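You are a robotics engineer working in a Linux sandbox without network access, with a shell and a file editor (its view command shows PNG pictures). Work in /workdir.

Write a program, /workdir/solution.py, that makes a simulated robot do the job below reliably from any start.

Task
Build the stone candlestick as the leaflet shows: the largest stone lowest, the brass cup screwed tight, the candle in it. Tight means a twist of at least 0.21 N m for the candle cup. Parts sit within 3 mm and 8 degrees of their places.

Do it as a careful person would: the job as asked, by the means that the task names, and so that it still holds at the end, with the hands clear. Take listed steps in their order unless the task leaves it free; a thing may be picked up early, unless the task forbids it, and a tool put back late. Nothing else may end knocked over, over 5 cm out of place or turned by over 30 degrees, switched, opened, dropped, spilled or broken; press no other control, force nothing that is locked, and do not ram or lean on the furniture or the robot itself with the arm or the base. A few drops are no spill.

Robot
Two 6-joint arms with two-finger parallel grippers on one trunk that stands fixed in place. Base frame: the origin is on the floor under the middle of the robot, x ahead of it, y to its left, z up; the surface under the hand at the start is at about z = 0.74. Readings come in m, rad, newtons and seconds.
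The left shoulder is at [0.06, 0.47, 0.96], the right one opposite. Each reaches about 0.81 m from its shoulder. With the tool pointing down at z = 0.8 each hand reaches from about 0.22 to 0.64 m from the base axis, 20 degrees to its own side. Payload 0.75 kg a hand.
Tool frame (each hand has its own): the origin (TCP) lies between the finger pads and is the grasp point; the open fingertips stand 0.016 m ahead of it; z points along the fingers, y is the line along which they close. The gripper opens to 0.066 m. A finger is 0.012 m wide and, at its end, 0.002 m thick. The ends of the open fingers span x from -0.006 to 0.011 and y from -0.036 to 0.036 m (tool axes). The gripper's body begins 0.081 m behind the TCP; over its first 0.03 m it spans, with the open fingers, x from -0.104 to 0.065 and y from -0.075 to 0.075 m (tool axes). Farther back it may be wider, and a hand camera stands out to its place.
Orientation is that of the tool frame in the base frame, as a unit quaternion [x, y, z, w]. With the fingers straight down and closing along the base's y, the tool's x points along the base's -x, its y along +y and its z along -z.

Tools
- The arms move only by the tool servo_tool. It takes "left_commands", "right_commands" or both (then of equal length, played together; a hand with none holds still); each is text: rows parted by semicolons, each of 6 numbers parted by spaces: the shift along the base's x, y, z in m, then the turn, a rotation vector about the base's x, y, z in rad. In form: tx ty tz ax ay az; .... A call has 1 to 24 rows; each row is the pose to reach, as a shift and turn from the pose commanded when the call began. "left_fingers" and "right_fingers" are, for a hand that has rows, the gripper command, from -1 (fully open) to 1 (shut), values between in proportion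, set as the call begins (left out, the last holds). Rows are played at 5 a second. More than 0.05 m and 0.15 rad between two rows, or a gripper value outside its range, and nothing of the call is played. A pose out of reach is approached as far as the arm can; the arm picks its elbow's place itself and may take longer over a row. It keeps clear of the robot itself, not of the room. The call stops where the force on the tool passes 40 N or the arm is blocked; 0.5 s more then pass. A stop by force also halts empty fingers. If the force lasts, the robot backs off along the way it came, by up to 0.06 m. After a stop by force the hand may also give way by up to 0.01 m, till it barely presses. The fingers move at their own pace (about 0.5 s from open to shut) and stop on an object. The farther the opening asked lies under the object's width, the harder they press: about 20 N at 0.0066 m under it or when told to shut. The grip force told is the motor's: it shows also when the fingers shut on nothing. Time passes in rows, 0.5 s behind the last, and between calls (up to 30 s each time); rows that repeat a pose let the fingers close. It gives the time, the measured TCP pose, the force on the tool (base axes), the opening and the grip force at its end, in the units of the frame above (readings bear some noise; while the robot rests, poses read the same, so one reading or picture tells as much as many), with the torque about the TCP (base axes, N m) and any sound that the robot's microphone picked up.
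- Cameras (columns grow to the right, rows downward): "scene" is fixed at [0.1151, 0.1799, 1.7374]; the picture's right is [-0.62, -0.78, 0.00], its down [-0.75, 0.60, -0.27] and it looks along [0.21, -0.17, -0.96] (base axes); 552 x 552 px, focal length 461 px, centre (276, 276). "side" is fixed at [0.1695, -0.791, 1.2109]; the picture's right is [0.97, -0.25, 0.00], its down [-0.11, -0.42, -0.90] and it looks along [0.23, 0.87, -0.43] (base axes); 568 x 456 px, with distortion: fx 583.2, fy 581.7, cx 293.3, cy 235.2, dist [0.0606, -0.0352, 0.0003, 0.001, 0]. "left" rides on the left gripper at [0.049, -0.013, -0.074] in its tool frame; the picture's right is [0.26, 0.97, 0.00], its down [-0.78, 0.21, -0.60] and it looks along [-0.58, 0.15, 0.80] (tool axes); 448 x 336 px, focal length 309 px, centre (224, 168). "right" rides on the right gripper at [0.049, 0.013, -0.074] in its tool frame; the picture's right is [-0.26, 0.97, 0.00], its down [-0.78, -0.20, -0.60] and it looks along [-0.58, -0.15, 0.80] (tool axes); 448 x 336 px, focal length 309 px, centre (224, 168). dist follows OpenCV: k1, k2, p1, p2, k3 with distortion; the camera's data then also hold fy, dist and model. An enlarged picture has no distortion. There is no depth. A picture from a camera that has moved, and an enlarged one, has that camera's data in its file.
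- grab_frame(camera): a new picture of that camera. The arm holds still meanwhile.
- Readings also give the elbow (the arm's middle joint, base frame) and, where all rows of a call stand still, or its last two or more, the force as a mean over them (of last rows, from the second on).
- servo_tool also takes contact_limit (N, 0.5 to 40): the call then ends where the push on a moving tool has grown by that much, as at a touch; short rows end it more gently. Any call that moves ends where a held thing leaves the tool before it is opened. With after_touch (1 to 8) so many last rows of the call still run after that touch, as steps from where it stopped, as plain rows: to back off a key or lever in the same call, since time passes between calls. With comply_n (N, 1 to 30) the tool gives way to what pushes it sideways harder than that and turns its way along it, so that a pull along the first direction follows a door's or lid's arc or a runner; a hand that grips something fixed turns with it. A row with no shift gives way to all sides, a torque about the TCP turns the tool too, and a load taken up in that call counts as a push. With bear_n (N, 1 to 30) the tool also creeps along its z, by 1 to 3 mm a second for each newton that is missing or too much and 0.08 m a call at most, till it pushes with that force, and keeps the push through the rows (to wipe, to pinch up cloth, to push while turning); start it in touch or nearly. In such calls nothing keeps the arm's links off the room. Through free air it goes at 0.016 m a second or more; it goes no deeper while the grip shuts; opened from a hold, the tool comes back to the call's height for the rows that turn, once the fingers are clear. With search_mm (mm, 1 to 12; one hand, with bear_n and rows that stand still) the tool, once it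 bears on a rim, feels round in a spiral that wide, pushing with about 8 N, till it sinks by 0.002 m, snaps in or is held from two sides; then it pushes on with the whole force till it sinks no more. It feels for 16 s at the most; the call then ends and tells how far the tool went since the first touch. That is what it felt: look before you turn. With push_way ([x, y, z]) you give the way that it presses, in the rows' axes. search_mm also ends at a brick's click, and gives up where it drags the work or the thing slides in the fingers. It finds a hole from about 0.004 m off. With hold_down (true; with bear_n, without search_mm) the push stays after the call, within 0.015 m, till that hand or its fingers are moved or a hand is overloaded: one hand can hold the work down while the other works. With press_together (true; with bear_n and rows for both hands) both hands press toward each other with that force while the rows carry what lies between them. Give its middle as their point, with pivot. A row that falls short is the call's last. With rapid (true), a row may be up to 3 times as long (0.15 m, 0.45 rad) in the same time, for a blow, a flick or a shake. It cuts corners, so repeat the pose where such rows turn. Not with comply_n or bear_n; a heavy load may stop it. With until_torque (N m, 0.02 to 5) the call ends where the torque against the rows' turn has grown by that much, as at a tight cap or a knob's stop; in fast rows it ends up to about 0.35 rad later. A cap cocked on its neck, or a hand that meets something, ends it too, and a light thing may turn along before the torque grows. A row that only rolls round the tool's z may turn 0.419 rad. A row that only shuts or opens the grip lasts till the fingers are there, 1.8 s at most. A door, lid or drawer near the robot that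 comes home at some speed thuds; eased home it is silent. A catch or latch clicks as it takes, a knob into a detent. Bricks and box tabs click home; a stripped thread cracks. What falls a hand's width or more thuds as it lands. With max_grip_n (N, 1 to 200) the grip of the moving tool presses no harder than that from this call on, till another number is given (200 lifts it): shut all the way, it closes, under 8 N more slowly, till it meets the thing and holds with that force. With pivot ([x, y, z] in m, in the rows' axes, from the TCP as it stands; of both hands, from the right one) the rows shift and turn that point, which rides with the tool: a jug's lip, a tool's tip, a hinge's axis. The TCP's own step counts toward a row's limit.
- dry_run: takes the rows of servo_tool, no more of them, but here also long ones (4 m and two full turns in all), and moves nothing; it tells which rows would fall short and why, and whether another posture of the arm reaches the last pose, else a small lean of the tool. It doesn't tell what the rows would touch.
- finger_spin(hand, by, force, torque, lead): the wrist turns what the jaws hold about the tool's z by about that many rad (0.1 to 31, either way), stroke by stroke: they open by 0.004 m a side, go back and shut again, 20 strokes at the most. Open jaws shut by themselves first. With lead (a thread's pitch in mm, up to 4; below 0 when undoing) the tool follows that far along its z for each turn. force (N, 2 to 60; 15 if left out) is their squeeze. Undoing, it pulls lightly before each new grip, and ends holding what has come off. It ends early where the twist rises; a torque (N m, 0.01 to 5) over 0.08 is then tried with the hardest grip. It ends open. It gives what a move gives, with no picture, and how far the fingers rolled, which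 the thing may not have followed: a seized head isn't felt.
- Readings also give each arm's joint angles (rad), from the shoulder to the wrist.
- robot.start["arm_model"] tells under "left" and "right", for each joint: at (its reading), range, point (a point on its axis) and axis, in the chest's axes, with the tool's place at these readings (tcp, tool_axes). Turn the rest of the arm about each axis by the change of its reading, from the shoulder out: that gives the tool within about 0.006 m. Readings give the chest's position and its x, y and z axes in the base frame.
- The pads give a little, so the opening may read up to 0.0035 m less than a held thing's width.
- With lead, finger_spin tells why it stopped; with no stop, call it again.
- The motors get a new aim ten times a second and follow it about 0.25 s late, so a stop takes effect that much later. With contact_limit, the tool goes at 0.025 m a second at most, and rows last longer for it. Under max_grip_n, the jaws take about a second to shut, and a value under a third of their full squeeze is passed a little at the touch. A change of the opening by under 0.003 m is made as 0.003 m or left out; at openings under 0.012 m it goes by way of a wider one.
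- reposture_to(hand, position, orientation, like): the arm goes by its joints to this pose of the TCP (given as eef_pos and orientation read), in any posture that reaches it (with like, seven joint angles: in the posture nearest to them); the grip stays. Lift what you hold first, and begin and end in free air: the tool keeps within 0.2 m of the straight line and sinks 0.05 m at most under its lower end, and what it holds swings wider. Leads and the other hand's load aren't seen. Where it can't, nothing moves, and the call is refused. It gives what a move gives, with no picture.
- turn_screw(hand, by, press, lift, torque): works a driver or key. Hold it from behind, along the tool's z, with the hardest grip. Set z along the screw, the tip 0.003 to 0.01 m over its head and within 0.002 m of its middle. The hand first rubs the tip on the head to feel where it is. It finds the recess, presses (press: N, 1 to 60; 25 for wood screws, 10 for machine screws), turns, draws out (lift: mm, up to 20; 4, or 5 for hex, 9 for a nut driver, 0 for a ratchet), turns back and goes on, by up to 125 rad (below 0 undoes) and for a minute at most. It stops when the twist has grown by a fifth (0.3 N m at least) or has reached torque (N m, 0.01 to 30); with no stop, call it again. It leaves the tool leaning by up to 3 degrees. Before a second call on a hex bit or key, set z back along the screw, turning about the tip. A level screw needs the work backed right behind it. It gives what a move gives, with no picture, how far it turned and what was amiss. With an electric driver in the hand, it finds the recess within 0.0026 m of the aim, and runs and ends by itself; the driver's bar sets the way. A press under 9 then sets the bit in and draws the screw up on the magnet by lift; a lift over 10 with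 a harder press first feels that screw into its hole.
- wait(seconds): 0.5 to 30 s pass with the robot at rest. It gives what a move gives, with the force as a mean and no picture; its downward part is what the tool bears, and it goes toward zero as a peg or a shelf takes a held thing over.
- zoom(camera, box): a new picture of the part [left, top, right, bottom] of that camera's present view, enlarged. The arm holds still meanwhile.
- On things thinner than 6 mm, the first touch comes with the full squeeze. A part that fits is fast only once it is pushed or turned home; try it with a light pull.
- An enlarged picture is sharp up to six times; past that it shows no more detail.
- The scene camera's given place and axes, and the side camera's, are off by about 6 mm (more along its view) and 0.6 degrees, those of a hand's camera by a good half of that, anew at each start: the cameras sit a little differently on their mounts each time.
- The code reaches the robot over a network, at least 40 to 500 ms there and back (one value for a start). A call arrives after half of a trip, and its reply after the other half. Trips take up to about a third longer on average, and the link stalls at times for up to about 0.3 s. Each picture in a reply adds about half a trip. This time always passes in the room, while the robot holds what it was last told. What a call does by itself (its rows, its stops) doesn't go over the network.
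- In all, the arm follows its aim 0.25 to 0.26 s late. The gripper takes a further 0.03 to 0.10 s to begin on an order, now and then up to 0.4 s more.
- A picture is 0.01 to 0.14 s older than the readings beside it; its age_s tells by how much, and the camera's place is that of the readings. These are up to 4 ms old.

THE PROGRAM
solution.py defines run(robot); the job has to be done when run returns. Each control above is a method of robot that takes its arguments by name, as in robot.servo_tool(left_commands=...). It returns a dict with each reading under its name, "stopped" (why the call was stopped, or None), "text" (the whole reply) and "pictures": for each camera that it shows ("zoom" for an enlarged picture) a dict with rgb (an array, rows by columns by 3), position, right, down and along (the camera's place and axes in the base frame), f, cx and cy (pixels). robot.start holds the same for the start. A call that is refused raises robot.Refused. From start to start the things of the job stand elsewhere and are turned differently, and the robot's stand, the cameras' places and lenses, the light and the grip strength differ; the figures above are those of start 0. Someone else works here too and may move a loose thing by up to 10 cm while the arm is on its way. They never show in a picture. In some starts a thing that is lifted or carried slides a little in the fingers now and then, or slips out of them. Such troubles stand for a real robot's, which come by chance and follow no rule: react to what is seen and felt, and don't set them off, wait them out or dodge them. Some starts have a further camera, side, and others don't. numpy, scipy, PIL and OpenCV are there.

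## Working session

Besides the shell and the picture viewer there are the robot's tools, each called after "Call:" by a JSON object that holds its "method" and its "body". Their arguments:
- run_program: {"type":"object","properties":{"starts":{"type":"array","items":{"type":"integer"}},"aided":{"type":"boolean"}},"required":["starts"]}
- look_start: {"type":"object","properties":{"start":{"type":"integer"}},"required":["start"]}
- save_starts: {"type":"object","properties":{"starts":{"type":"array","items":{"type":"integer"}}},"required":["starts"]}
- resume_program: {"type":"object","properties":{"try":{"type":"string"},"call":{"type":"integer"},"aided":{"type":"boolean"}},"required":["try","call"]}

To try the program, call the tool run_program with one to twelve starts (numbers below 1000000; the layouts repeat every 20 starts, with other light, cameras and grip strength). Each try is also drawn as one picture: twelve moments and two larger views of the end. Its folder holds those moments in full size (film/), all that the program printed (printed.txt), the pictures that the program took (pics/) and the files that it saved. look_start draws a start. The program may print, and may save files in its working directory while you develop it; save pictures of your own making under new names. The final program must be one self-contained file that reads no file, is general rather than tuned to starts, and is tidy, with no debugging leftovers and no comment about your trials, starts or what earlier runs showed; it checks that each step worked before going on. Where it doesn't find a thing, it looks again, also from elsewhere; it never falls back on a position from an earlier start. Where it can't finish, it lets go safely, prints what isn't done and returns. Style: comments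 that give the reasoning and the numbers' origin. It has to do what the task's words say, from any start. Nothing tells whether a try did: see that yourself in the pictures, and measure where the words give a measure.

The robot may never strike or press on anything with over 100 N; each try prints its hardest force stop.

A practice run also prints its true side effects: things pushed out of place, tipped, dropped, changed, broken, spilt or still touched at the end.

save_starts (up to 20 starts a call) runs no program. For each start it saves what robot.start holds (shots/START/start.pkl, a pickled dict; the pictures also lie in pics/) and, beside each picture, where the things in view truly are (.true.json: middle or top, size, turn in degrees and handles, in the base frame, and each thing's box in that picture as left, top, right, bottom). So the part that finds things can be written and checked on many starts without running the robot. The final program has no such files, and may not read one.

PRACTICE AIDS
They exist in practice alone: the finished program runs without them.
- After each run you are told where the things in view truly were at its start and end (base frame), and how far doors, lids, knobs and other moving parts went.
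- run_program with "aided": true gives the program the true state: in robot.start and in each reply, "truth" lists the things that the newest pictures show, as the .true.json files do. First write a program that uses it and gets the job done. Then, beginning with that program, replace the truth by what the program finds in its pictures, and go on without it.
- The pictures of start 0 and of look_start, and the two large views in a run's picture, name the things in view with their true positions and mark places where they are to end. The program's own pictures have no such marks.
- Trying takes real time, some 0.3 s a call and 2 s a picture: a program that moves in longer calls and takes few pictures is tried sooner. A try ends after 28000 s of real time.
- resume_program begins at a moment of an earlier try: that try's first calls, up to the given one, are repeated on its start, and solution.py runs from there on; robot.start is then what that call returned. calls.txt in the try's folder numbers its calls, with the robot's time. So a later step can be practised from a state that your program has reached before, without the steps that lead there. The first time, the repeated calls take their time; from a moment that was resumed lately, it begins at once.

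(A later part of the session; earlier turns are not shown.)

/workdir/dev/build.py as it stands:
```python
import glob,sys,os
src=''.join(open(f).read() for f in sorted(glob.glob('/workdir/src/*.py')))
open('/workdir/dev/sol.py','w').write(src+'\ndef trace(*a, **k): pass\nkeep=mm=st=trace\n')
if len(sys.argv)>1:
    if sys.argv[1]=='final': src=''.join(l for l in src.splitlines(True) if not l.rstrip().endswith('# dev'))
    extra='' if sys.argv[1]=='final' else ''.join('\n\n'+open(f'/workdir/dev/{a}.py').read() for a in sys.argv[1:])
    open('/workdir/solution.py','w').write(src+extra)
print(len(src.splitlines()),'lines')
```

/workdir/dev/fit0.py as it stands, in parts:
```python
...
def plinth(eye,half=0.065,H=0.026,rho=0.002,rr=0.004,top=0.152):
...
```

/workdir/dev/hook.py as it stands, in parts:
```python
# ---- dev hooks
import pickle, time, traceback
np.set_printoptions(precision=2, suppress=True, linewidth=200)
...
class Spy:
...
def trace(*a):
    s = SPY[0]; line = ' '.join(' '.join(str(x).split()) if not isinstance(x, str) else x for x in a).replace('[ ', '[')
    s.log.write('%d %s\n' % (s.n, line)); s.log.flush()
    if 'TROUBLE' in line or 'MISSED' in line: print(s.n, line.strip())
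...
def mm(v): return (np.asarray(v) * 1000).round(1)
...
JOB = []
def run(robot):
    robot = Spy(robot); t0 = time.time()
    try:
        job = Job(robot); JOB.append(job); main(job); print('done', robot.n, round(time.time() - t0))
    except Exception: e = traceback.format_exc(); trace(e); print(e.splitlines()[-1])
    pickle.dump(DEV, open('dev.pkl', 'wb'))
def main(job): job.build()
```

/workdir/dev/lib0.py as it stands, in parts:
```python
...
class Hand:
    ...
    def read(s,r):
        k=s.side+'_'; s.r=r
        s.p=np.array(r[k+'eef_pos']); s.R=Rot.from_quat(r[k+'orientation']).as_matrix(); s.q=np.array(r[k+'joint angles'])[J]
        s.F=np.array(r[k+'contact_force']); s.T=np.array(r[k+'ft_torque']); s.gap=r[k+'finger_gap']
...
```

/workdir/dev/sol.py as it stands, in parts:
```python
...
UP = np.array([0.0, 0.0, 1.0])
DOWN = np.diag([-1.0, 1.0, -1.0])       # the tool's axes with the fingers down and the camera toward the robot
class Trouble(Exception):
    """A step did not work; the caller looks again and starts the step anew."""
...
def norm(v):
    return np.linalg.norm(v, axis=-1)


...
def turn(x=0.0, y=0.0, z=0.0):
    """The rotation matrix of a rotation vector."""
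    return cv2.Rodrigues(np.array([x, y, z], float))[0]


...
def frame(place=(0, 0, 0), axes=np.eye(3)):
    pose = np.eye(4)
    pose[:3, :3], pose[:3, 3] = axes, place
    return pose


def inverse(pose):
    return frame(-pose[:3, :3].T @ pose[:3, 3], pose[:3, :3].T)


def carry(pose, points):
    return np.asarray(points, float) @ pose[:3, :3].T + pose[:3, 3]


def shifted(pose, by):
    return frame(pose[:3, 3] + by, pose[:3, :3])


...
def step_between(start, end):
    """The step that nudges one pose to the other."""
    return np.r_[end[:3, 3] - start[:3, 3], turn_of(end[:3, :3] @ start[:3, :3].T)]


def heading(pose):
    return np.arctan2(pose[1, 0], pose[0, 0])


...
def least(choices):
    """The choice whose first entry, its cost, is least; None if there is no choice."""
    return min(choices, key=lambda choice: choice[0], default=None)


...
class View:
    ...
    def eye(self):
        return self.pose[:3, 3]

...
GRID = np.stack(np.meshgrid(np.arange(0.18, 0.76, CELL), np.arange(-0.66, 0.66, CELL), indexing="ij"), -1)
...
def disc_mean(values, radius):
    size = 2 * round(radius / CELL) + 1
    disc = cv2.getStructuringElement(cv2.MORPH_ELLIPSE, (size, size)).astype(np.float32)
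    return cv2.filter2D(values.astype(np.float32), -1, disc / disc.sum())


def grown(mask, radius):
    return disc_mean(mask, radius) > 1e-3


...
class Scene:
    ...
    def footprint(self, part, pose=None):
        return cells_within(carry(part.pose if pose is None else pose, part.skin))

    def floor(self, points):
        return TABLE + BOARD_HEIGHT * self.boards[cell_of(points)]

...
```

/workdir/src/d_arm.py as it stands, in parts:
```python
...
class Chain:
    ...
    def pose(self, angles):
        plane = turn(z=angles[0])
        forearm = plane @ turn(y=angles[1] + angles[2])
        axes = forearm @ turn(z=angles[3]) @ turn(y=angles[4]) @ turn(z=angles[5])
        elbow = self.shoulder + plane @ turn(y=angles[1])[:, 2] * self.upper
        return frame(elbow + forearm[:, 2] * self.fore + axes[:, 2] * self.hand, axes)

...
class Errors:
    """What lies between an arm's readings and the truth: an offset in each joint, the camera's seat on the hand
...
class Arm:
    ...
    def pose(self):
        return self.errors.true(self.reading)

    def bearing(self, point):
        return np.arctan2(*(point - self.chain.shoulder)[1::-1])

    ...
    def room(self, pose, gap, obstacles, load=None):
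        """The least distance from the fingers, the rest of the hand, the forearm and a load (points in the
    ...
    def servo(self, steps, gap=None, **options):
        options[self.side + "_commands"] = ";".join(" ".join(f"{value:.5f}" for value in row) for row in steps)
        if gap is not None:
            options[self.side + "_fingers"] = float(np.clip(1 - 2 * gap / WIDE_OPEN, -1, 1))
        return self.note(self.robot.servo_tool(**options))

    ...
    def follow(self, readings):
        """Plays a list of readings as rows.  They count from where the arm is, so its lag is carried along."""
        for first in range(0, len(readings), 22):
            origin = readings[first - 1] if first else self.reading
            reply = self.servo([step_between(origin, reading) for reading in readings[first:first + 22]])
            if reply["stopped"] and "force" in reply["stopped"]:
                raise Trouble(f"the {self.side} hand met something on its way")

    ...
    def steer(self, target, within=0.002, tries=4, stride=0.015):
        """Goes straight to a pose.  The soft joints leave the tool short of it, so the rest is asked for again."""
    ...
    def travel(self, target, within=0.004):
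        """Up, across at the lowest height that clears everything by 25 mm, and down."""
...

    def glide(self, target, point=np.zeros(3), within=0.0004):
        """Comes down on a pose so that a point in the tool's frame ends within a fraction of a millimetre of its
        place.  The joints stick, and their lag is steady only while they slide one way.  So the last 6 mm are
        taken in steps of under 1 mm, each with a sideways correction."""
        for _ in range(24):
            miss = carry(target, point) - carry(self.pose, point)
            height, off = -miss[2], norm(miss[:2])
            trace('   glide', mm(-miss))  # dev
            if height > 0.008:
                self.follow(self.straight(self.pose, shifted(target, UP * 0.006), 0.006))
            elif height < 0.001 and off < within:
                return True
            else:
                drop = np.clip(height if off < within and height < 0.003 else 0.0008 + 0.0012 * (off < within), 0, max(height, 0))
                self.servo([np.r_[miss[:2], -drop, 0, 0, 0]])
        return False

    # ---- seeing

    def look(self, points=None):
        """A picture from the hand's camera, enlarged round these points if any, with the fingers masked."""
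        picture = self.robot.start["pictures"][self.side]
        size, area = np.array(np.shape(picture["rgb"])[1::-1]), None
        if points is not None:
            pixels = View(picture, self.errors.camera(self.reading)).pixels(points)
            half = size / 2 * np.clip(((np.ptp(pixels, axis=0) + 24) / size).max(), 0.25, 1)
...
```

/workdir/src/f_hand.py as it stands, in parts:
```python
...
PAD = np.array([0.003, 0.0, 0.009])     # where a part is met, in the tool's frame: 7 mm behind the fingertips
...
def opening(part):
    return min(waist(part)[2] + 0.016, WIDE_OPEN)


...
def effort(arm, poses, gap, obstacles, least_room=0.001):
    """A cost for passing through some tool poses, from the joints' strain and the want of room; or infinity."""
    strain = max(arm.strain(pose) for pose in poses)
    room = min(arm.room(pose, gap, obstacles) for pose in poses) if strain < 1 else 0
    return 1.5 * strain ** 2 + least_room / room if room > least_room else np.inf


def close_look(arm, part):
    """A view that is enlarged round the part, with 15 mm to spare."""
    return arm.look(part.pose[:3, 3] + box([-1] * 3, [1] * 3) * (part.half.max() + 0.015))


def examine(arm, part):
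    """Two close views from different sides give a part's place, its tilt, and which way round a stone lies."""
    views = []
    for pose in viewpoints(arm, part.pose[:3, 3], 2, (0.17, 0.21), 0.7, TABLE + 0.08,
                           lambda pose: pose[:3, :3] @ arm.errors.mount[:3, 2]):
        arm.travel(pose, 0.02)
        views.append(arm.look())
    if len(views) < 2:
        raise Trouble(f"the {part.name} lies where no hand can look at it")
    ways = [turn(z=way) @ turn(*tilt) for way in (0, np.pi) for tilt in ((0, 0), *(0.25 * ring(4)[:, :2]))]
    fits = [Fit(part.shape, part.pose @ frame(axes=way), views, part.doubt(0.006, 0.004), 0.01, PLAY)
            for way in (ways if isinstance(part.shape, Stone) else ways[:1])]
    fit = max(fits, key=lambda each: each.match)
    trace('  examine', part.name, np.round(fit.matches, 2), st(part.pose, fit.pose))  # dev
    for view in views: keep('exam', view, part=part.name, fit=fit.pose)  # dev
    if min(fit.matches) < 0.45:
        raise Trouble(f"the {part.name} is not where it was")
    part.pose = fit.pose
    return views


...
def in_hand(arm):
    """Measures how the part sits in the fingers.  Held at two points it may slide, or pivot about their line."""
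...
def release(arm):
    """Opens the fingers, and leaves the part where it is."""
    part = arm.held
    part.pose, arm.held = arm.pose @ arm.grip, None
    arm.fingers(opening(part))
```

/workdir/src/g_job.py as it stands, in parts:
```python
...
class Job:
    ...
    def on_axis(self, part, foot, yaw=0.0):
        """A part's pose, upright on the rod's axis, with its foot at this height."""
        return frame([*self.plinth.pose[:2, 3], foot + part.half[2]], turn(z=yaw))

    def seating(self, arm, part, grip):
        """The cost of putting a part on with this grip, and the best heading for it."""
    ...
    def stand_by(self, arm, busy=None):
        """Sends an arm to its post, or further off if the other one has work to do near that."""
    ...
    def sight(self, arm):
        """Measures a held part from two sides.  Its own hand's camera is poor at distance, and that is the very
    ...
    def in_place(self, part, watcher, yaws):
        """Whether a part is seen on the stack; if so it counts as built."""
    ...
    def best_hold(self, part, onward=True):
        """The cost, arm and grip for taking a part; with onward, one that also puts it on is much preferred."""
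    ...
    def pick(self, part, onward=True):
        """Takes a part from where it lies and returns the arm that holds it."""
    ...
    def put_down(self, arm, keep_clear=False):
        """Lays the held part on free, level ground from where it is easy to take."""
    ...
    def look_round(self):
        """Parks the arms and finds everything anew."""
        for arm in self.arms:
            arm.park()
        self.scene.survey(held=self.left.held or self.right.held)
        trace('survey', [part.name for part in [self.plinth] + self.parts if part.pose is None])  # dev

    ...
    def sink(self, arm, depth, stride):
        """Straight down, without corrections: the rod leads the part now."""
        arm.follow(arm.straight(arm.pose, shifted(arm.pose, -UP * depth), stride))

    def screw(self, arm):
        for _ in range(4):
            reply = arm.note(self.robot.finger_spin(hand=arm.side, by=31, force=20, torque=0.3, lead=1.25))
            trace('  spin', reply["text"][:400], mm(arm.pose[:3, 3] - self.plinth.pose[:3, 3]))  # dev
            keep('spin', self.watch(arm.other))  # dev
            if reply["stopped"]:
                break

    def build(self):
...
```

```bash
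cd /workdir && cat src/g_job.py
```

```text
# ------------------------------------------------------------------------------------------------- the job

class Job:
    def __init__(self, robot):
        self.robot, self.scene = robot, Scene(robot)
        self.plinth, self.parts = self.scene.plinth, self.scene.parts
        self.left, self.right = self.arms = [Arm(robot, side, self.scene) for side in ("left", "right")]
        self.left.other, self.right.other = self.right, self.left
        self.gauged = {}                # for each arm, where the plinth stood when it was gauged

    # ---- the stack

    def seat(self, part):
        """The height of a part's foot when it is in place."""
        return TABLE + PLINTH_TOP + sum(lower.rise for lower in self.parts[:self.parts.index(part)])

    def entry(self, part):
        """The height of its foot when it first meets the rod, or the candle's when it meets the cup."""
        cup = self.parts[-2]
        return self.seat(cup) + 2 * cup.half[2] if part.name == "candle" else TABLE + ROD_TOP

    def on_axis(self, part, foot, yaw=0.0):
        """A part's pose, upright on the rod's axis, with its foot at this height."""
        return frame([*self.plinth.pose[:2, 3], foot + part.half[2]], turn(z=yaw))

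    def seating(self, arm, part, grip):
        """The cost of putting a part on with this grip, and the best heading for it."""
        tool = inverse(grip)
        if part.name == "cup" and lean(tool @ frame(axes=DOWN)) > 0.06:
            return np.inf, 0.0          # the wrist has to spin it about its own axis
        obstacles = self.scene.obstacles(part)
        straight = arm.bearing(self.plinth.pose[:3, 3]) - heading(tool @ frame(axes=DOWN))
        return least((0.5 * abs(off) + effort(arm, [self.on_axis(part, foot, straight + off) @ tool for foot in (
            self.entry(part) + 0.02, self.seat(part))], opening(part), obstacles), straight + off)
            for off in (0, -0.4, 0.4, -0.9, 0.9, np.pi))

    # ---- watching

    def post(self, arm):
        """Where an idle arm stands to watch the rod from the side, out of the other one's way."""
        aim, obstacles = self.plinth.pose[:3, 3] + UP * 0.1, self.scene.obstacles()
        poses = [(abs(pitch - 0.45) + abs(off) + 3 * (0.44 - distance),
                  aimed(arm, aim, distance, turn(z=arm.bearing(aim) + off) @ turn(y=-pitch) @ DOWN))
                 for pitch in (0.45, 0.3, 0.15) for off in (0, -0.25, 0.25) for distance in (0.44, 0.38, 0.33)]
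        return least((cost + effort(arm, [pose], WIDE_OPEN, obstacles, 0.02), pose) for cost, pose in poses)[1]

    def stand_by(self, arm, busy=None):
        """Sends an arm to its post, or further off if the other one has work to do near that."""
        post = self.post(arm) if arm in self.gauged else None
        if post is None or (busy is not None and norm(post[:2, 3] - busy[:2]) < 0.25):
            arm.park()
        elif norm(arm.pose[:3, 3] - post[:3, 3]) > 0.03:
            arm.fingers(WIDE_OPEN)
            arm.travel(post, 0.02)

    def watch(self, watcher):
        """A view of the whole candlestick, set right by the plinth in it."""
        plinth, worker = self.plinth, watcher.other
        top = ROD_TOP + 0.05 + 0.08 * self.parts[-2].built
        view = watcher.look(carry(plinth.pose, np.vstack([plinth.shape.corners, box((-0.04, -0.04, top), (0.04, 0.04, top))])))
        if norm(worker.pose[:2, 3] - plinth.pose[:2, 3]) < 0.1:
            worker.hide_in(view)
        unmasked = view.open.copy()
        for part in self.parts:
            if part.built or part is worker.held:
                view.hide(carry(part.pose if part.built else worker.pose @ worker.grip, part.skin))
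        fit = Fit(plinth.shape, plinth.pose, [view], [0.001] * 3 + [0.002, 0.002, 0.05], 0.005)
        trace('  watch', round(fit.match, 2), st(plinth.pose, fit.pose))  # dev
        if fit.match < 0.45 or norm(fit.pose[:2, 3] - plinth.pose[:2, 3]) > 0.004:
            keep('plinth', view, fit=fit.pose)  # dev
            raise Trouble("the plinth is not where it was")
        view.open, view.slip = unmasked, fit.pose[:3, 3] - plinth.pose[:3, 3]
        view.pose = shifted(view.pose, -view.slip)
        return view

    def sight(self, arm):
        """Measures a held part from two sides.  Its own hand's camera is poor at distance, and that is the very
        direction which the watching one sees from the side."""
        own, side = in_hand(arm), self.watch(arm.other)
        guess = own.tool @ arm.grip
        fit = Fit(arm.held.shape, guess, [own, side], [0.002] * 3 + [0.02] * 3, 0.003, PLAY / 2)
        trace('  sight', np.round(fit.matches, 2), st(guess, fit.pose), 'foot', mm(carry(fit.pose, -UP * arm.held.half[2]) - self.plinth.pose[:3, 3] - UP * ROD_TOP), 'lean', np.degrees(lean(fit.pose)).round(1))  # dev
        keep('side', side, part=arm.held.name, fit=fit.pose)  # dev
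        arm.grip = inverse(own.tool) @ fit.pose
        return fit.pose

    def in_place(self, part, watcher, yaws):
        """Whether a part is seen on the stack; if so it counts as built."""
        view = self.watch(watcher)
        wood = wood_tone(view)
        fits = [Fit(part.shape, self.on_axis(part, self.seat(part), yaw), [view],
                    [0.0005, 0.0005, 0.002, 0.02, 0.02, 0.3], 0.003, PLAY / 2) for yaw in yaws]
        fit = max((part.rate(each, view, wood) for each in fits), key=lambda each: each.merit)
        trace('  in place', round(fit.match, 2), round(fit.merit, 2), st(self.on_axis(part, self.seat(part), yaws[0]), fit.pose))  # dev
        keep('placed', view, part=part.name, fit=fit.pose)  # dev
        if fit.merit > 0.25:
            part.pose, part.built = fit.pose, True
            self.plinth.shape.built = min(self.seat(part) + 2 * part.half[2] - TABLE, ROD_TOP)
        return part.built

    # ---- fetching

    def best_hold(self, part, onward=True):
        """The cost, arm and grip for taking a part; with onward, one that also puts it on is much preferred."""
        obstacles, seatings, choices = self.scene.obstacles(part), {}, []
        for arm, (cost, slant, grip) in itertools.product(self.arms, list(holds(part))):
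            # Beside a board's edge the fingertips may have to stay higher; 4 mm of that still leaves them a bite.
            tool = part.pose @ inverse(grip)
            lift = max(0.0016 - arm.room(tool, opening(part), obstacles[:0]), 0)
            tool, cost = shifted(tool, UP * lift), cost + 200 * lift
            cost += effort(arm, [shifted(tool, UP * height) for height in (0, 0.02, 0.04)], opening(part), obstacles)
            if np.isfinite(cost) and lift < 0.004:
                grip = inverse(tool) @ part.pose
                if onward and (arm, slant) not in seatings:
                    seatings[arm, slant] = min(self.seating(arm, part, grip)[0], 10)
                twist = abs(wrap(heading(tool @ frame(axes=DOWN)) - arm.bearing(tool[:3, 3])))
                choices.append((cost + 0.1 * twist + seatings.get((arm, slant), 0), arm, grip))
        return least(choices)

    def pick(self, part, onward=True):
        """Takes a part from where it lies and returns the arm that holds it."""
        hold = self.best_hold(part, onward)
        arm = hold[1] if hold else min(self.arms, key=lambda each: norm(each.chain.shoulder - part.pose[:3, 3]))
        self.make_ready(arm, part)
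        views = examine(arm, part)
        hold = self.best_hold(part, onward)
        if hold is None:
            raise Trouble(f"no hand can take the {part.name} where it lies")
        if hold[1] is not arm:
            arm = hold[1]
            self.make_ready(arm, part)
            views = examine(arm, part)
            hold = self.best_hold(part, onward)
        trace(' take', part.name, arm.side, 'cost', round(hold[0], 2), 'slant', np.degrees(lean(inverse(hold[2]) @ frame(axes=DOWN))).round())  # dev
        take(arm, part, hold[2], views)
        return arm

    def make_ready(self, arm, part):
        if arm not in self.gauged:
            self.gauge(arm)
        self.stand_by(arm.other, part.pose[:3, 3])

    def gauge(self, arm):
        self.gauged.pop(arm, None)
        arm.other.park()
        arm.fingers(WIDE_OPEN)
        misses = gauge(arm)
        trace('gauge', arm.side, misses, np.degrees(arm.errors.values[:6]))  # dev
        self.gauged[arm] = self.plinth.pose

    def put_down(self, arm, keep_clear=False):
        """Lays the held part on free, level ground from where it is easy to take."""
        part, scene = arm.held, self.scene
        taken = np.any([scene.footprint(other) for other in [self.plinth] + self.parts if other.pose is not None], 0)
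        level = ~grown(scene.boards, part.half[0] + 0.006) | ~grown(~scene.boards, part.half[0] + 0.006)
        free = (level & ~grown(~scene.ground, part.half[0] + 0.02) & ~grown(taken | keep_clear, part.half[0] + 0.02)
                & (GRID[..., 0] > 0.29))
        # The best place is near, easy to reach, and leaves the hand room on every side.
        costs = (norm(GRID - arm.pose[:2, 3]) + 5 * np.abs(norm(GRID - arm.chain.shoulder[:2]) - 0.45)
                 + 3 * disc_mean(taken | keep_clear, 0.1) + np.where(free, 0, np.inf))
        obstacles, choices = scene.obstacles(part), []
        while len(choices) < 4 and np.isfinite(costs.min()):
            spot = GRID[np.unravel_index(costs.argmin(), costs.shape)]
            cost, costs[norm(GRID - spot) < 0.04] = costs.min(), np.inf
            straight = arm.bearing(np.r_[spot, 0]) - heading(inverse(arm.grip) @ frame(axes=DOWN))
            for off in (0, -0.6, 0.6):
                part.pose = frame([*spot, scene.floor(spot) + part.half[2]], turn(z=straight + off))
                tool = part.pose @ inverse(arm.grip)
                here = effort(arm, [tool, shifted(tool, UP * 0.03)], opening(part), obstacles)
                if np.isfinite(here):
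                    choices.append((cost + here + abs(off), tool))
                    break
        part.pose = None
        if not choices:
            raise Trouble(f"there is no room to put the {part.name} down")
        tool = least(choices)[1]
        trace(' put down', part.name, mm(tool[:3, 3]))  # dev
        self.stand_by(arm.other, tool[:3, 3])
        arm.travel(shifted(tool, UP * 0.025))
        rest = tool @ arm.grip
        in_hand(arm)
        tool = rest @ inverse(arm.grip)
        arm.glide(shifted(tool, UP * 0.002), PAD, 0.003)
        arm.servo([np.r_[-UP * 0.004, 0, 0, 0]])        # 2 mm too far: the soft joints make that a touch of 2 N
        release(arm)
        part.pose = rest
        arm.steer(shifted(arm.pose, UP * 0.035), 0.008)

    def fetch(self, part):
        """Gets a part into a hand in such a way that it can be put on, by way of another place if need be."""
        for _ in range(3):
            arm = self.pick(part)
            if np.isfinite(self.seating(arm, part, arm.grip)[0]):
                return arm
            self.put_down(arm)
        raise Trouble(f"no hand can bring the {part.name} to the rod")

    # ---- the plinth

    def good_spot(self):
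        """Where the plinth should stand, the strip that it sweeps on its way there, and the stones in that.

        The cup is spun with the tool upright, which an arm can do to 0.56 m from its shoulder; the other parts
        go on with the hand slanted, to 0.66 m.  The cup and the other fittings lie on the right.
        """
        plinth, scene = self.plinth, self.scene
        near, far = (norm(GRID - arm.chain.shoulder[:2]) for arm in (self.right, self.left))
        costs = (np.maximum(near - 0.535, 0) / 0.02) ** 2 + (np.maximum(far - 0.6, 0) / 0.05) ** 2
        here = plinth.pose[:2, 3]
        loose = [part for part in self.parts if not part.built and part.pose is not None]
        prints, walls = [scene.footprint(part) for part in loose], grown(scene.boards | ~scene.ground, 0.006)
        corners = carry(plinth.pose, plinth.shape.corners * 1.06)
        walls &= ~grown(cells_within(corners), 0.008)
        choices = [(costs[cell_of(here)] - 1, here, None, [])]
        for spot in GRID[::5, ::5][(costs < costs[cell_of(here)] - 1)[::5, ::5] & (costs < 6)[::5, ::5]]:
            moved = corners + np.r_[spot - here, 0]
            strip = cells_within(np.vstack([corners, moved]))
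            if spot[0] > 0.33 and not (strip & walls).any():
                strip = grown(strip, 0.008) | grown(cells_within(moved), 0.025)
                blocking = [part for part, cells in zip(loose, prints) if (cells & strip).any()]
                if all(isinstance(part.shape, Stone) for part in blocking):
                    choices.append((costs[cell_of(spot)] + 3 * norm(spot - here) + 0.7 * len(blocking),
                                    spot, strip, blocking))
        return least(choices)[1:]

    def slide(self, spot):
        """Draws the plinth along the table by its rod, held low so that it does not tip."""
        plinth, obstacles = self.plinth, self.scene.obstacles(self.plinth)
        height = max(0.065, plinth.shape.built + 0.015)

        def tool_at(arm, place, pitch):
            axes = turn(z=arm.bearing(np.r_[place, 0])) @ turn(y=-pitch) @ DOWN
            return frame([*place, TABLE + height], axes)

        def tools(arm, pitch):
            first = tool_at(arm, plinth.pose[:2, 3], pitch)
            return [shifted(first, np.r_[spot - plinth.pose[:2, 3], 0] * share) for share in (0, 0.5, 1)]

        cost, arm, pitch = least((effort(arm, tools(arm, pitch), 0.03, obstacles) + abs(pitch - 0.6), arm, pitch)
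                                 for arm in self.arms for pitch in (0.6, 0.7, 0.8))
        trace('slide', arm.side, round(cost, 2), pitch, mm(plinth.pose[:2, 3]), mm(spot))  # dev
        if not np.isfinite(cost):
            raise Trouble("no hand can draw the plinth nearer")
        if arm not in self.gauged:
            self.gauge(arm)
        arm.other.park()
        start, _, end = tools(arm, pitch)
        back = -0.06 * unit(start[:3, 2] * [1, 1, 0]) + UP * 0.02
        arm.fingers(WIDE_OPEN)
        arm.travel(shifted(start, back))
        view = arm.look()
        fit = Fit(plinth.shape, plinth.pose, [view], plinth.doubt(0.003, 0.003), 0.005)
        trace(' rod', round(fit.match, 2), st(plinth.pose, fit.pose))  # dev
        keep('rod', view, fit=fit.pose)  # dev
        if fit.match < 0.4:
            raise Trouble("the plinth is not where it was")
        arm.steer(start, 0.002, stride=0.008)
        arm.fingers(0.0)
        trace(' gap', mm(arm.gap))  # dev
        held = 0.003 < arm.gap < 0.012
        if held:
            arm.steer(end, 0.005, 2, stride=0.005)
        arm.fingers(WIDE_OPEN)
        arm.steer(shifted(arm.pose, back), 0.008)
        plinth.pose = shifted(plinth.pose, np.r_[spot - plinth.pose[:2, 3], 0] * held)
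        self.look_round()

    def prepare(self):
        """Has the plinth within reach of both arms, and both gauged on it where it now stands."""
        for _ in range(8):
            spot, strip, blocking = self.good_spot()
            trace('spot', mm(spot), [part.name for part in blocking])  # dev
            if blocking:
                self.put_down(self.pick(blocking[0], onward=False), strip)
            elif strip is not None:
                self.slide(spot)
            else:
                break
        for arm in self.arms:
            if arm not in self.gauged or norm(self.gauged[arm][:3, 3] - self.plinth.pose[:3, 3]) > 0.002:
                self.gauge(arm)

    def look_round(self):
        """Parks the arms and finds everything anew."""
        for arm in self.arms:
            arm.park()
        self.scene.survey(held=self.left.held or self.right.held)
        trace('survey', [part.name for part in [self.plinth] + self.parts if part.pose is None])  # dev

    # ---- building

    def put_on(self, arm):
        """Lowers the held part on the rod, or the candle into the cup."""
        part = arm.held
        entry, seat = self.entry(part), self.seat(part)
        self.stand_by(arm.other)
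        for _ in range(4):
            cost, yaw = self.seating(arm, part, arm.grip)
            if not np.isfinite(cost):
                break

            def tool(foot):
                return self.on_axis(part, foot, yaw) @ inverse(arm.grip)

            if norm(tool(entry)[:2, 3] - arm.pose[:2, 3]) > 0.02:
                arm.travel(tool(entry + 0.03))
                in_hand(arm)
            arm.steer(tool(entry + 0.014), 0.002, stride=0.006)
            self.sight(arm)
            arm.glide(tool(entry + 0.002), carry(arm.grip, -UP * part.half[2]))
            depth = min(entry - seat, 0.018) if part.name != "cup" else 0.003
            self.sink(arm, depth + 0.002, 0.001)
            pose = self.sight(arm)
            foot = carry(pose, -UP * part.half[2])
            if foot[2] < entry - depth + 0.004 and norm(foot[:2] - self.plinth.pose[:2, 3]) < 0.003:
                break
            trace('  MISSED')  # dev
            arm.steer(shifted(arm.pose, UP * (entry + 0.03 - foot[2])), 0.004, stride=0.006)
            in_hand(arm)
        else:
            raise Trouble(f"the {part.name} does not go on")
        if part.name == "cup":
            self.screw(arm)
        else:
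            self.sink(arm, foot[2] - seat + 0.002, 0.005)
            self.sight(arm)
        yaw = heading(arm.pose @ arm.grip)
        release(arm)
        arm.steer(shifted(arm.pose, UP * (max(entry, seat + 2 * part.half[2]) + 0.035 - arm.pose[2, 3])), 0.008, stride=0.01)
        if not self.in_place(part, arm.other, [yaw]):
            raise Trouble(f"the {part.name} is not in its place")

    def sink(self, arm, depth, stride):
        """Straight down, without corrections: the rod leads the part now."""
        arm.follow(arm.straight(arm.pose, shifted(arm.pose, -UP * depth), stride))

    def screw(self, arm):
        for _ in range(4):
            reply = arm.note(self.robot.finger_spin(hand=arm.side, by=31, force=20, torque=0.3, lead=1.25))
            trace('  spin', reply["text"][:400], mm(arm.pose[:3, 3] - self.plinth.pose[:3, 3]))  # dev
            keep('spin', self.watch(arm.other))  # dev
            if reply["stopped"]:
                break

    def build(self):
        self.look_round()
        for part in self.parts:
            trace('==', part.name)  # dev
            for _ in range(4):
                try:
                    self.prepare()
                    self.put_on(self.fetch(part))
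                    break
                except Trouble as trouble:
                    trace('TROUBLE', trouble)  # dev
                    if self.left.held or self.right.held or part.pose is None:
                        raise
                    self.look_round()
            else:
                raise Trouble("gave up")
        for arm in self.arms:
            arm.park()
```

```bash
cd /workdir && cat dev/off.py dev/p1.py dev/v6.py; ls runs | tail -20; ls start0/pics
```

```text
"""offline scenes from the data set -> dev/scenes.pkl"""
from data import *
import sol
from sol import *
class Fake:
    def __init__(s,n):
        s.start=pickle.load(open(f'shots/{n}/start.pkl','rb'))
def scene_of(n):
    r=Fake(n); sc=Scene(r); d=pickle.load(open('dev/scenes.pkl','rb'))[n]
    sc.boards,sc.ground,sc.clutter=d['maps']
    for p,q in zip([sc.plinth]+sc.parts,d['poses']): p.pose=q
    return r,sc,[Arm(r,s,sc) for s in ('left','right')]
def chart(sc,extra=None):
    im=np.full(GRID.shape[:2]+(3,),90,np.uint8); im[sc.ground]=(225,205,170); im[sc.boards]=(130,180,220)
    for p,c in zip([sc.plinth]+sc.parts,[(70,70,70),(130,130,140),(255,255,255),(170,60,50),(170,150,100),(0,0,0),(110,70,40),(200,160,0),(160,120,0),(220,0,40)]):
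        if p.pose is not None: im[cells_within(carry(p.pose,p.skin))]=c
    for y in (.47,-.47):
        for r in (.56,.66): im[np.abs(norm(GRID-[.06,y])-r)<.001]=(0,150,0) if r<.6 else (255,0,0)
    if extra: extra(im)
    return np.ascontiguousarray(im[15:240,50:-50][::-1,::-1])
if __name__=='__main__':
    out={}
    for n in range(20):
        L=LOG(n); r=Fake(n); sc=Scene(r); T=[e for e in L if e.get('tag')=='tile']
        sc.tiles=lambda:[View(e['pic'],camera_pose(e['pic'])) for e in T]
        sc.survey(); out[n]=dict(maps=(sc.boards,sc.ground,sc.clutter),poses=[p.pose for p in [sc.plinth]+sc.parts]); print(n,[p.name for p in [sc.plinth]+sc.parts if p.pose is None],end=' ')
    pickle.dump(out,open('dev/scenes.pkl','wb'))
    mont([chart(scene_of(n)[1]) for n in range(20)],4,'/tmp/a.png',0.85)
from off import *
import time
def job_of(n):
    r,sc,arms=scene_of(n); j=Job(r); j.scene=sc; j.plinth,j.parts=sc.plinth,sc.parts
    for a in j.arms: a.scene=sc
    return j
if __name__=='__main__':
  ims=[]
  for n in range(20):
    j=job_of(n); t=time.time(); spot,strip,bl=j.good_spot(); here=j.plinth.pose[:2,3].copy(); t1=time.time()-t
    j.plinth.pose=shifted(j.plinth.pose,np.r_[spot-here,0]); o=''
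    for p in j.parts:
        if p.pose is None: continue
        h=j.best_hold(p) if p not in bl else None
        o+=' %s:%s'%(p.name[:3],'--' if p in bl else 'NONE' if h is None else '%s%.1f/%d'%(h[1].side[0],h[0],np.degrees(lean(inverse(h[2])@frame(axes=DOWN))).round()))
        p.pose=j.on_axis(p,j.seat(p)); p.built=True
    print(n,(spot*100).round(),round(norm(spot-here)*100),[round(norm(spot-a.chain.shoulder[:2]),2).item() for a in j.arms],o,'%.1f %.1fs'%(t1,time.time()-t),[round(a.strain(j.post(a)),1) for a in j.arms])
from learn import *
from s3 import mkview
import sol
K={p.name:p for p in kit()[1]}; PL=kit()[0]
def show(path,sel=None,cols=4,k=1):
    D=pickle.load(open(path,'rb')); print([(i,d['tag']) for i,d in enumerate(D)]); ims=[]
    for i in (sel or range(len(D))):
        d=D[i]; v=mkview(d); im=draw((K[d['part']] if 'part' in d else PL).shape,d['fit'],v,k,0.8) if d.get('fit') is not None else big(v.rgb,k,0.8)
        cv2.putText(im,f"{i} {d['tag']}",(4,16),0,.5,(255,255,0),1); ims.append(im)
    mont(ims,cols,'/tmp/a.png')
if __name__=='__main__': show(sys.argv[1]+'/dev.pkl',eval(sys.argv[2]) if len(sys.argv)>2 else None)
007_start9
008_start10
008_start11
008_start12
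008_start13
008_start14
008_start15
008_start16
008_start17
008_start18
008_start19
009_start14
009_start15
010_start0
011_start0
012_start0
013_start10
013_start18
013_start4
014_start4
000_left.json
000_left.png
000_right.json
000_right.png
000_scene.json
000_scene.png
000_side.json
000_side.png
```

View /workdir/start0/pics/000_scene.png

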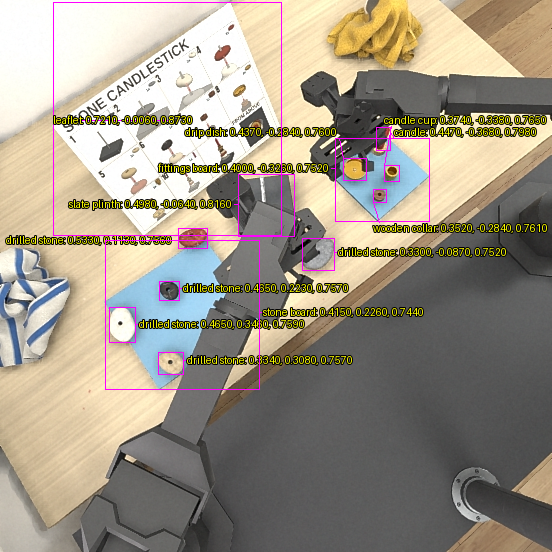

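View /workdir/start0/pics/000_side.png

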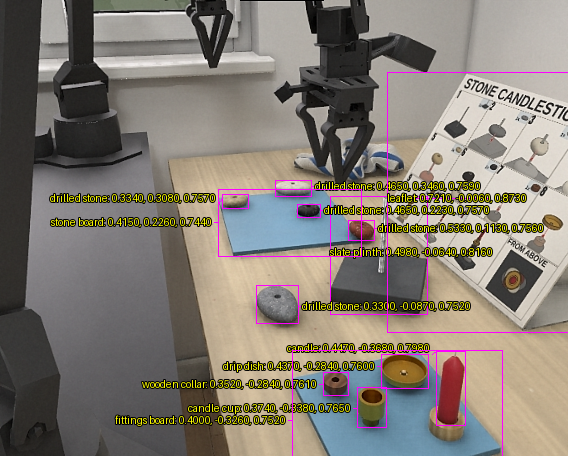

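```bash
cd /workdir && python3 - <<'EOF'
import re
p='src/d_arm.py'; s=open(p).read()
a=s.index("    def glide(self"); b=s.index("    # ---- seeing")
s=s[:a]+'''    def glide(self, target, point=np.zeros(3), within=0.0005):
        """Comes down on a pose until a point in the tool's frame is within 2 mm over its place, and closely above
        it.  The big joints stick, and their lag is steady only while they slide one way.  So the hand sinks in
        small steps all the while, and the last sideways corrections are left to the wrist, which sticks least."""
        for _ in range(24):
            miss = carry(target, point) - carry(self.pose, point)
            height, off = -miss[2], norm(miss[:2])
            trace('   glide', mm(-miss))  # dev
            if -0.0012 < height < 0.002 and off < within:
                return True
            if height < -0.0012:
                self.steer(shifted(target, UP * 0.01), 0.003, 2, 0.006)
            elif off > 0.004 or height > 0.016:
                self.follow(self.straight(self.pose, shifted(target, UP * min(height, 0.01)), 0.006))
            else:
                angles = self.chain.angles(self.reading)
                here = self.chain.pose(angles)
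                wrist = np.array([step_between(here, self.chain.pose(angles + 1e-4 * each)) / 1e-4
                                  for each in np.eye(6)[3:5]]).T
                drop = np.clip(height, 0, max(height - 0.007, 0.002 if off < 2 * within else 0.001))
                self.servo([wrist @ np.linalg.lstsq(wrist[:2], 0.8 * miss[:2], rcond=0.1)[0] - np.r_[UP * drop, 0, 0, 0]])
        return False

'''+s[b:]
open(p,'w').write(s)

p='src/f_hand.py'; s=open(p).read()
a=s.index("def close_look"); b=s.index("def examine")
s=s[:a]+s[b:]
open(p,'w').write(s)

p='src/g_job.py'; s=open(p).read()
s=s.replace('''    def seating(self, arm, part, grip):
        """The cost of putting a part on with this grip, and the best heading for it."""''','''    def seating(self, arm, part, grip, short=0.002):
        """The cost of bringing a part to so far short of its place with this grip, and the best heading for it."""''')
s=s.replace("self.entry(part) + 0.02, self.seat(part))], opening","self.entry(part) + 0.02, self.seat(part) + short)], opening")
a=s.index("    def put_down(self"); b=s.index("    # ---- the plinth")
s=s[:a]+'''    def put_down(self, arm, keep_clear=False):
        """Lays the held part on free, level ground, turned so that it can be taken from there to the rod."""
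        part, scene = arm.held, self.scene
        taken = np.any([scene.footprint(other) for other in [self.plinth] + self.parts if other.pose is not None], 0)
        taken |= keep_clear
        level = ~grown(scene.boards, 0.7 * part.half[0] + 0.006) | ~grown(~scene.boards, 0.7 * part.half[0] + 0.006)
        free = level & ~grown(taken | ~scene.ground, part.half[0] + 0.015) & (GRID[..., 0] > 0.28)
        # The best place is near, neither cramped nor at full stretch, and leaves the hand room on every side.
        costs = (norm(GRID - arm.pose[:2, 3]) + 3 * np.abs(norm(GRID - arm.chain.shoulder[:2]) - 0.5)
                 + 3 * disc_mean(taken, 0.1) + np.where(free, 0, np.inf))
        obstacles, choices = scene.obstacles(part), []
        while np.isfinite(costs.min()) and (len(choices) < 4 or least(choices)[0] > 10 and len(choices) < 40):
            spot = GRID[np.unravel_index(costs.argmin(), costs.shape)]
            cost, costs[norm(GRID - spot) < 0.05] = costs.min(), np.inf
            straight = arm.bearing(np.r_[spot, 0]) - heading(inverse(arm.grip) @ frame(axes=DOWN))
            for off in (0, -0.8, 0.8, -1.57, 1.57) if isinstance(part.shape, Stone) else (0,):
                part.pose = frame([*spot, scene.floor(spot) + part.half[2]], turn(z=straight + off))
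                tools = [shifted(part.pose @ inverse(arm.grip), UP * height) for height in (0.004, 0.03)]
                here = effort(arm, tools, opening(part), obstacles)
                if np.isfinite(here):
                    choices.append((cost + here + 0.2 * abs(off) + (self.best_hold(part) or [20])[0], part.pose))
        part.pose = None
        if not choices:
            raise Trouble(f"there is no room to put the {part.name} down")
        rest = least(choices)[1]
        trace(' put down', part.name, mm(rest[:3, 3]), 'cost', round(least(choices)[0], 1), len(choices))  # dev
        self.stand_by(arm.other, rest[:3, 3])
        arm.travel(shifted(rest @ inverse(arm.grip), UP * 0.025))
        in_hand(arm)
        arm.glide(shifted(rest @ inverse(arm.grip), UP * 0.002), PAD, 0.003)
        arm.servo([np.r_[-UP * 0.004, 0, 0, 0]])        # 2 mm too far: the soft joints make that a touch of 2 N
        release(arm)
        part.pose = rest
        arm.steer(shifted(arm.pose, UP * 0.035), 0.008)

    def fetch(self, part):
        """Gets a part into a hand in such a way that it can be put on, by way of another place if need be."""
        for _ in range(3):
            arm = self.pick(part)
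            if np.isfinite(self.seating(arm, part, arm.grip, SHORT)[0]):
                return arm
            self.put_down(arm)
        raise Trouble(f"no hand can bring the {part.name} to the rod")

'''+s[b:]
s=s.replace('''- the job

class Job:''','''- the job
SHORT = 0.008       # how far a part may slide down the rod by itself, where the hand has no room to follow


class Job:''')
a=s.index("    def put_on(self"); b=s.index("    def sink(self")
s=s[:a]+'''    def start_on(self, arm):
        """One try at getting the held part onto the rod's tip, or the candle into the cup's mouth."""
        part, entry = arm.held, self.entry(arm.held)

        def tool(foot):
            cost, yaw = self.seating(arm, part, arm.grip, SHORT)
            if not np.isfinite(cost):
                raise Trouble(f"the {part.name} has turned too far in the fingers")
            return self.on_axis(part, foot, yaw) @ inverse(arm.grip)

        if norm(tool(entry)[:2, 3] - arm.pose[:2, 3]) > 0.02:
            arm.travel(tool(entry + 0.03))
            in_hand(arm)
        arm.steer(tool(entry + 0.014), 0.002, stride=0.006)
        self.sight(arm)
        arm.glide(tool(entry + 0.002), carry(arm.grip, -UP * part.half[2]))
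        depth = min(entry - self.seat(part), 0.018) if part.name != "cup" else 0.003
        self.sink(arm, depth + 0.003, 0.001)
        foot = carry(self.sight(arm), -UP * part.half[2])
        if foot[2] < entry - depth + 0.004 and norm(foot[:2] - self.plinth.pose[:2, 3]) < 0.003:
            return True
        trace('  MISSED')  # dev
        arm.steer(shifted(arm.pose, UP * (entry + 0.03 - foot[2])), 0.004, stride=0.006)
        in_hand(arm)
        return False

    def put_on(self, arm):
        """Lowers the held part to its place, lets go, and checks that it is there."""
        part = arm.held
        entry, seat = self.entry(part), self.seat(part)
        self.stand_by(arm.other)
        if not any(self.start_on(arm) for _ in range(4)):
            raise Trouble(f"the {part.name} does not go on")
        if part.name == "cup":
            self.screw(arm)
        else:
            way, obstacles = (arm.pose @ arm.grip)[2, 3] - part.half[2] - seat, self.scene.obstacles(part)
            cramped = arm.room(shifted(arm.pose, -UP * (way - 0.002)), opening(part), obstacles) < 0.001
            self.sink(arm, way - SHORT if cramped else way + 0.002, 0.005)
            self.sight(arm)
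        yaw = heading(arm.pose @ arm.grip)
        release(arm)
        arm.steer(shifted(arm.pose, UP * (max(entry, seat + 2 * part.half[2]) + 0.035 - arm.pose[2, 3])), 0.008, stride=0.01)
        if not self.in_place(part, arm.other, [yaw]):
            raise Trouble(f"the {part.name} is not in its place")

'''+s[b:]
s=s.replace('''        self.look_round()
        for part in self.parts:
            trace('==', part.name)  # dev
''','''        self.look_round()
        for part in self.parts:
            if part.built: continue  # dev
            trace('==', part.name)  # dev
            checkpoint(self)  # dev
''')
open(p,'w').write(s)

p='dev/hook.py'; s=open(p).read()
s=s.replace('''def run(robot):
    robot = Spy(robot); t0 = time.time()
    try:
        job = Job(robot); JOB.append(job); main(job);''','''RESUME = None
def checkpoint(job):
    s = SPY[0]; sc = job.scene; st0 = {k: v for k, v in s.start.items() if k != 'pictures'}
    st0['pictures'] = {c: {k: (np.zeros_like(v) if k == 'rgb' else v) for k, v in p.items()} for c, p in s.start['pictures'].items()}
    d = dict(n=s.n, start=st0, maps=(sc.boards, sc.ground, sc.clutter), built=job.plinth.shape.built, parts=[(p.pose, p.built) for p in [job.plinth] + job.parts],
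             arms=[(a.errors.values, a.reading, a.gap, job.gauged.get(a), a.held and a.held.name, a.grip) for a in job.arms])
    open('ck%d.z' % s.n, 'wb').write(zlib.compress(pickle.dumps(d)))
def restore(robot):
    d = pickle.loads(zlib.decompress(base64.b64decode(RESUME))); robot.start = d['start']; robot.n = d['n']; job = Job(robot); sc = job.scene
    sc.boards, sc.ground, sc.clutter = d['maps']; job.plinth.shape.built = d['built']
    for p, (q, b) in zip([job.plinth] + job.parts, d['parts']): p.pose, p.built = q, b
    for a, (v, r, g, at, held, grip) in zip(job.arms, d['arms']):
        a.errors = Errors(a.chain, a.errors.told_mount, v); a.reading, a.gap, a.grip = r, g, grip; a.held = next((p for p in job.parts if p.name == held), None)
        if at is not None: job.gauged[a] = at
    return job
def run(robot):
    robot = Spy(robot); t0 = time.time()
    try:
        job = restore(robot) if RESUME else Job(robot); JOB.append(job); main(job);''')
s=s.replace("import pickle, time, traceback","import pickle, time, traceback, zlib, base64")
open(p,'w').write(s)
p='dev/build.py'; s=open(p).read()
s=s.replace("keep=mm=st=trace","keep=mm=st=checkpoint=trace")
s=s.replace("""''.join('\\n\\n'+open(f'/workdir/dev/{a}.py').read() for a in sys.argv[1:])""","""''.join('\\n\\n'+(open(f'/workdir/dev/{a}.py').read() if not a.endswith('.z') else 'RESUME = %r\\n'%base64.b64encode(open(a,'rb').read())) for a in sys.argv[1:])""").replace("import glob,sys,os","import glob,sys,os,base64")
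open(p,'w').write(s)
EOF
python3 dev/build.py hook && python3 dev/p1.py
```

```text
1500 lines
0 [38. -4.] 11 [0.6, 0.54]  gre:-- whi:l1.9/17 red:NONE tan:l0.9/17 bla:l0.8/17 col:r0.3/0 dri:r0.2/0 cup:r0.1/0 can:r0.1/9 1.7 4.1s [0, 0]
1 [39. -3.] 20 [0.6, 0.55]  gre:-- whi:l1.5/17 red:l0.8/17 tan:l1.8/9 bla:l0.8/17 col:r0.3/9 dri:r0.2/9 cup:r0.3/0 can:r0.1/9 0.3 3.2s [0, 0]
2 [38. -4.] 17 [0.6, 0.54]  gre:l1.2/26 whi:l2.4/17 red:-- tan:l1.1/17 bla:l10.4/0 col:r0.2/0 dri:r0.2/0 cup:r0.2/0 can:r0.1/9 0.6 3.8s [0, 0]
3 [38. -4.] 11 [0.6, 0.54]  gre:l1.2/26 whi:l1.9/26 red:l0.8/17 tan:-- bla:l1.0/17 col:r0.2/0 dri:r0.2/0 cup:r0.2/0 can:r0.1/9 1.4 3.9s [0, 0]
4 [38. -4.] 9 [0.6, 0.54]  gre:l1.0/26 whi:l1.2/17 red:r0.5/0 tan:l0.8/17 bla:l0.8/17 col:r0.2/0 dri:r0.2/0 cup:r0.2/0 can:r0.1/9 1.3 4.1s [0, 0]
5 [38. -4.] 8 [0.6, 0.54]  gre:l1.0/26 whi:l1.0/26 red:l1.7/17 tan:-- bla:l0.8/17 col:r0.2/0 dri:r0.2/0 cup:r0.2/0 can:r0.1/9 0.5 3.5s [0, 0]
6 [38. -4.] 15 [0.6, 0.54]  gre:NONE whi:l1.8/17 red:-- tan:l1.6/17 bla:l0.8/17 col:r0.2/0 dri:r0.2/0 cup:r0.1/0 can:r0.1/9 1.4 3.7s [0, 0]
7 [36.  1.] 21 [0.55, 0.57]  gre:NONE whi:NONE red:-- tan:l0.6/0 bla:l0.6/0 col:r0.3/9 dri:r0.2/9 cup:r1.2/0 can:r0.3/17 0.1 2.6s [0, 0]
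8 [38. -4.] 9 [0.6, 0.54]  gre:NONE whi:l2.4/17 red:l0.7/17 tan:l1.0/17 bla:l0.8/17 col:r0.2/0 dri:r0.2/0 cup:r0.2/0 can:r0.1/9 1.0 3.8s [0, 0]
9 [35. -2.] 13 [0.57, 0.54]  gre:-- whi:l2.2/17 red:-- tan:l2.7/34 bla:l0.7/9 col:r0.2/0 dri:r0.2/0 cup:r0.2/0 can:r0.1/9 0.4 3.2s [0, 0]
10 [37. -5.] 10 [0.61, 0.52]  gre:-- whi:l1.0/26 red:r0.5/0 tan:-- bla:l0.8/17 col:r0.2/0 dri:r0.2/0 cup:r0.2/0 can:r0.1/0 1.1 3.8s [0, 0]
11 [34. -7.] 6 [0.61, 0.49]  gre:l2.2/26 whi:l1.0/26 red:l0.8/17 tan:NONE bla:l0.8/17 col:r0.2/0 dri:r0.2/0 cup:r0.2/0 can:r0.1/0 0.3 3.7s [0, 0]
12 [38. -4.] 10 [0.6, 0.54]  gre:NONE whi:l1.5/17 red:l10.3/0 tan:l2.1/9 bla:l0.8/17 col:r0.2/0 dri:r0.2/0 cup:r0.1/0 can:r0.1/9 1.5 5.7s [0, 0]
13 [38. -4.] 14 [0.6, 0.54]  gre:l12.1/9 whi:l1.1/26 red:l0.9/17 tan:NONE bla:l0.8/17 col:r0.2/0 dri:r0.2/0 cup:r0.1/0 can:r0.1/9 0.9 5.8s [0, 0]
14 [38. -4.] 10 [0.6, 0.54]  gre:l1.0/26 whi:l1.6/17 red:l0.8/17 tan:l1.7/17 bla:l0.8/17 col:r0.3/0 dri:r0.2/0 cup:r0.2/0 can:r0.1/9 1.5 6.3s [0, 0]
15 [38. -4.] 11 [0.6, 0.54]  gre:l1.1/26 whi:NONE red:-- tan:l1.3/17 bla:l0.8/17 col:r0.2/0 dri:r0.2/0 cup:r0.1/0 can:r0.1/9 2.0 4.8s [0, 0]
16 [41. -7.] 12 [0.64, 0.53]  gre:l1.8/26 whi:l1.0/26 red:r1.7/26 tan:r0.6/9 bla:l1.2/26 col:r0.2/0 dri:r0.2/0 cup:r0.1/0 can:r0.1/9 1.3 4.6s [0, 0]
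17 [35. -2.] 16 [0.57, 0.54]  gre:r1.3/26 whi:l1.1/17 red:-- tan:NONE bla:l0.6/9 col:r0.2/0 dri:r0.2/0 cup:r0.2/0 can:r0.1/9 1.9 4.7s [0, 0]
18 [38. -4.] 10 [0.6, 0.54]  gre:l0.9/26 whi:l1.0/26 red:l0.7/17 tan:l0.9/17 bla:l1.2/17 col:r0.3/0 dri:r0.2/0 cup:r0.2/0 can:r0.1/9 1.2 4.2s [0, 0]
19 [38. -4.] 14 [0.6, 0.54]  gre:-- whi:l10.2/0 red:-- tan:l0.7/17 bla:l0.8/17 col:r0.3/0 dri:r0.2/0 cup:r0.2/0 can:r0.1/9 1.5 4.1s [0, 0]
```

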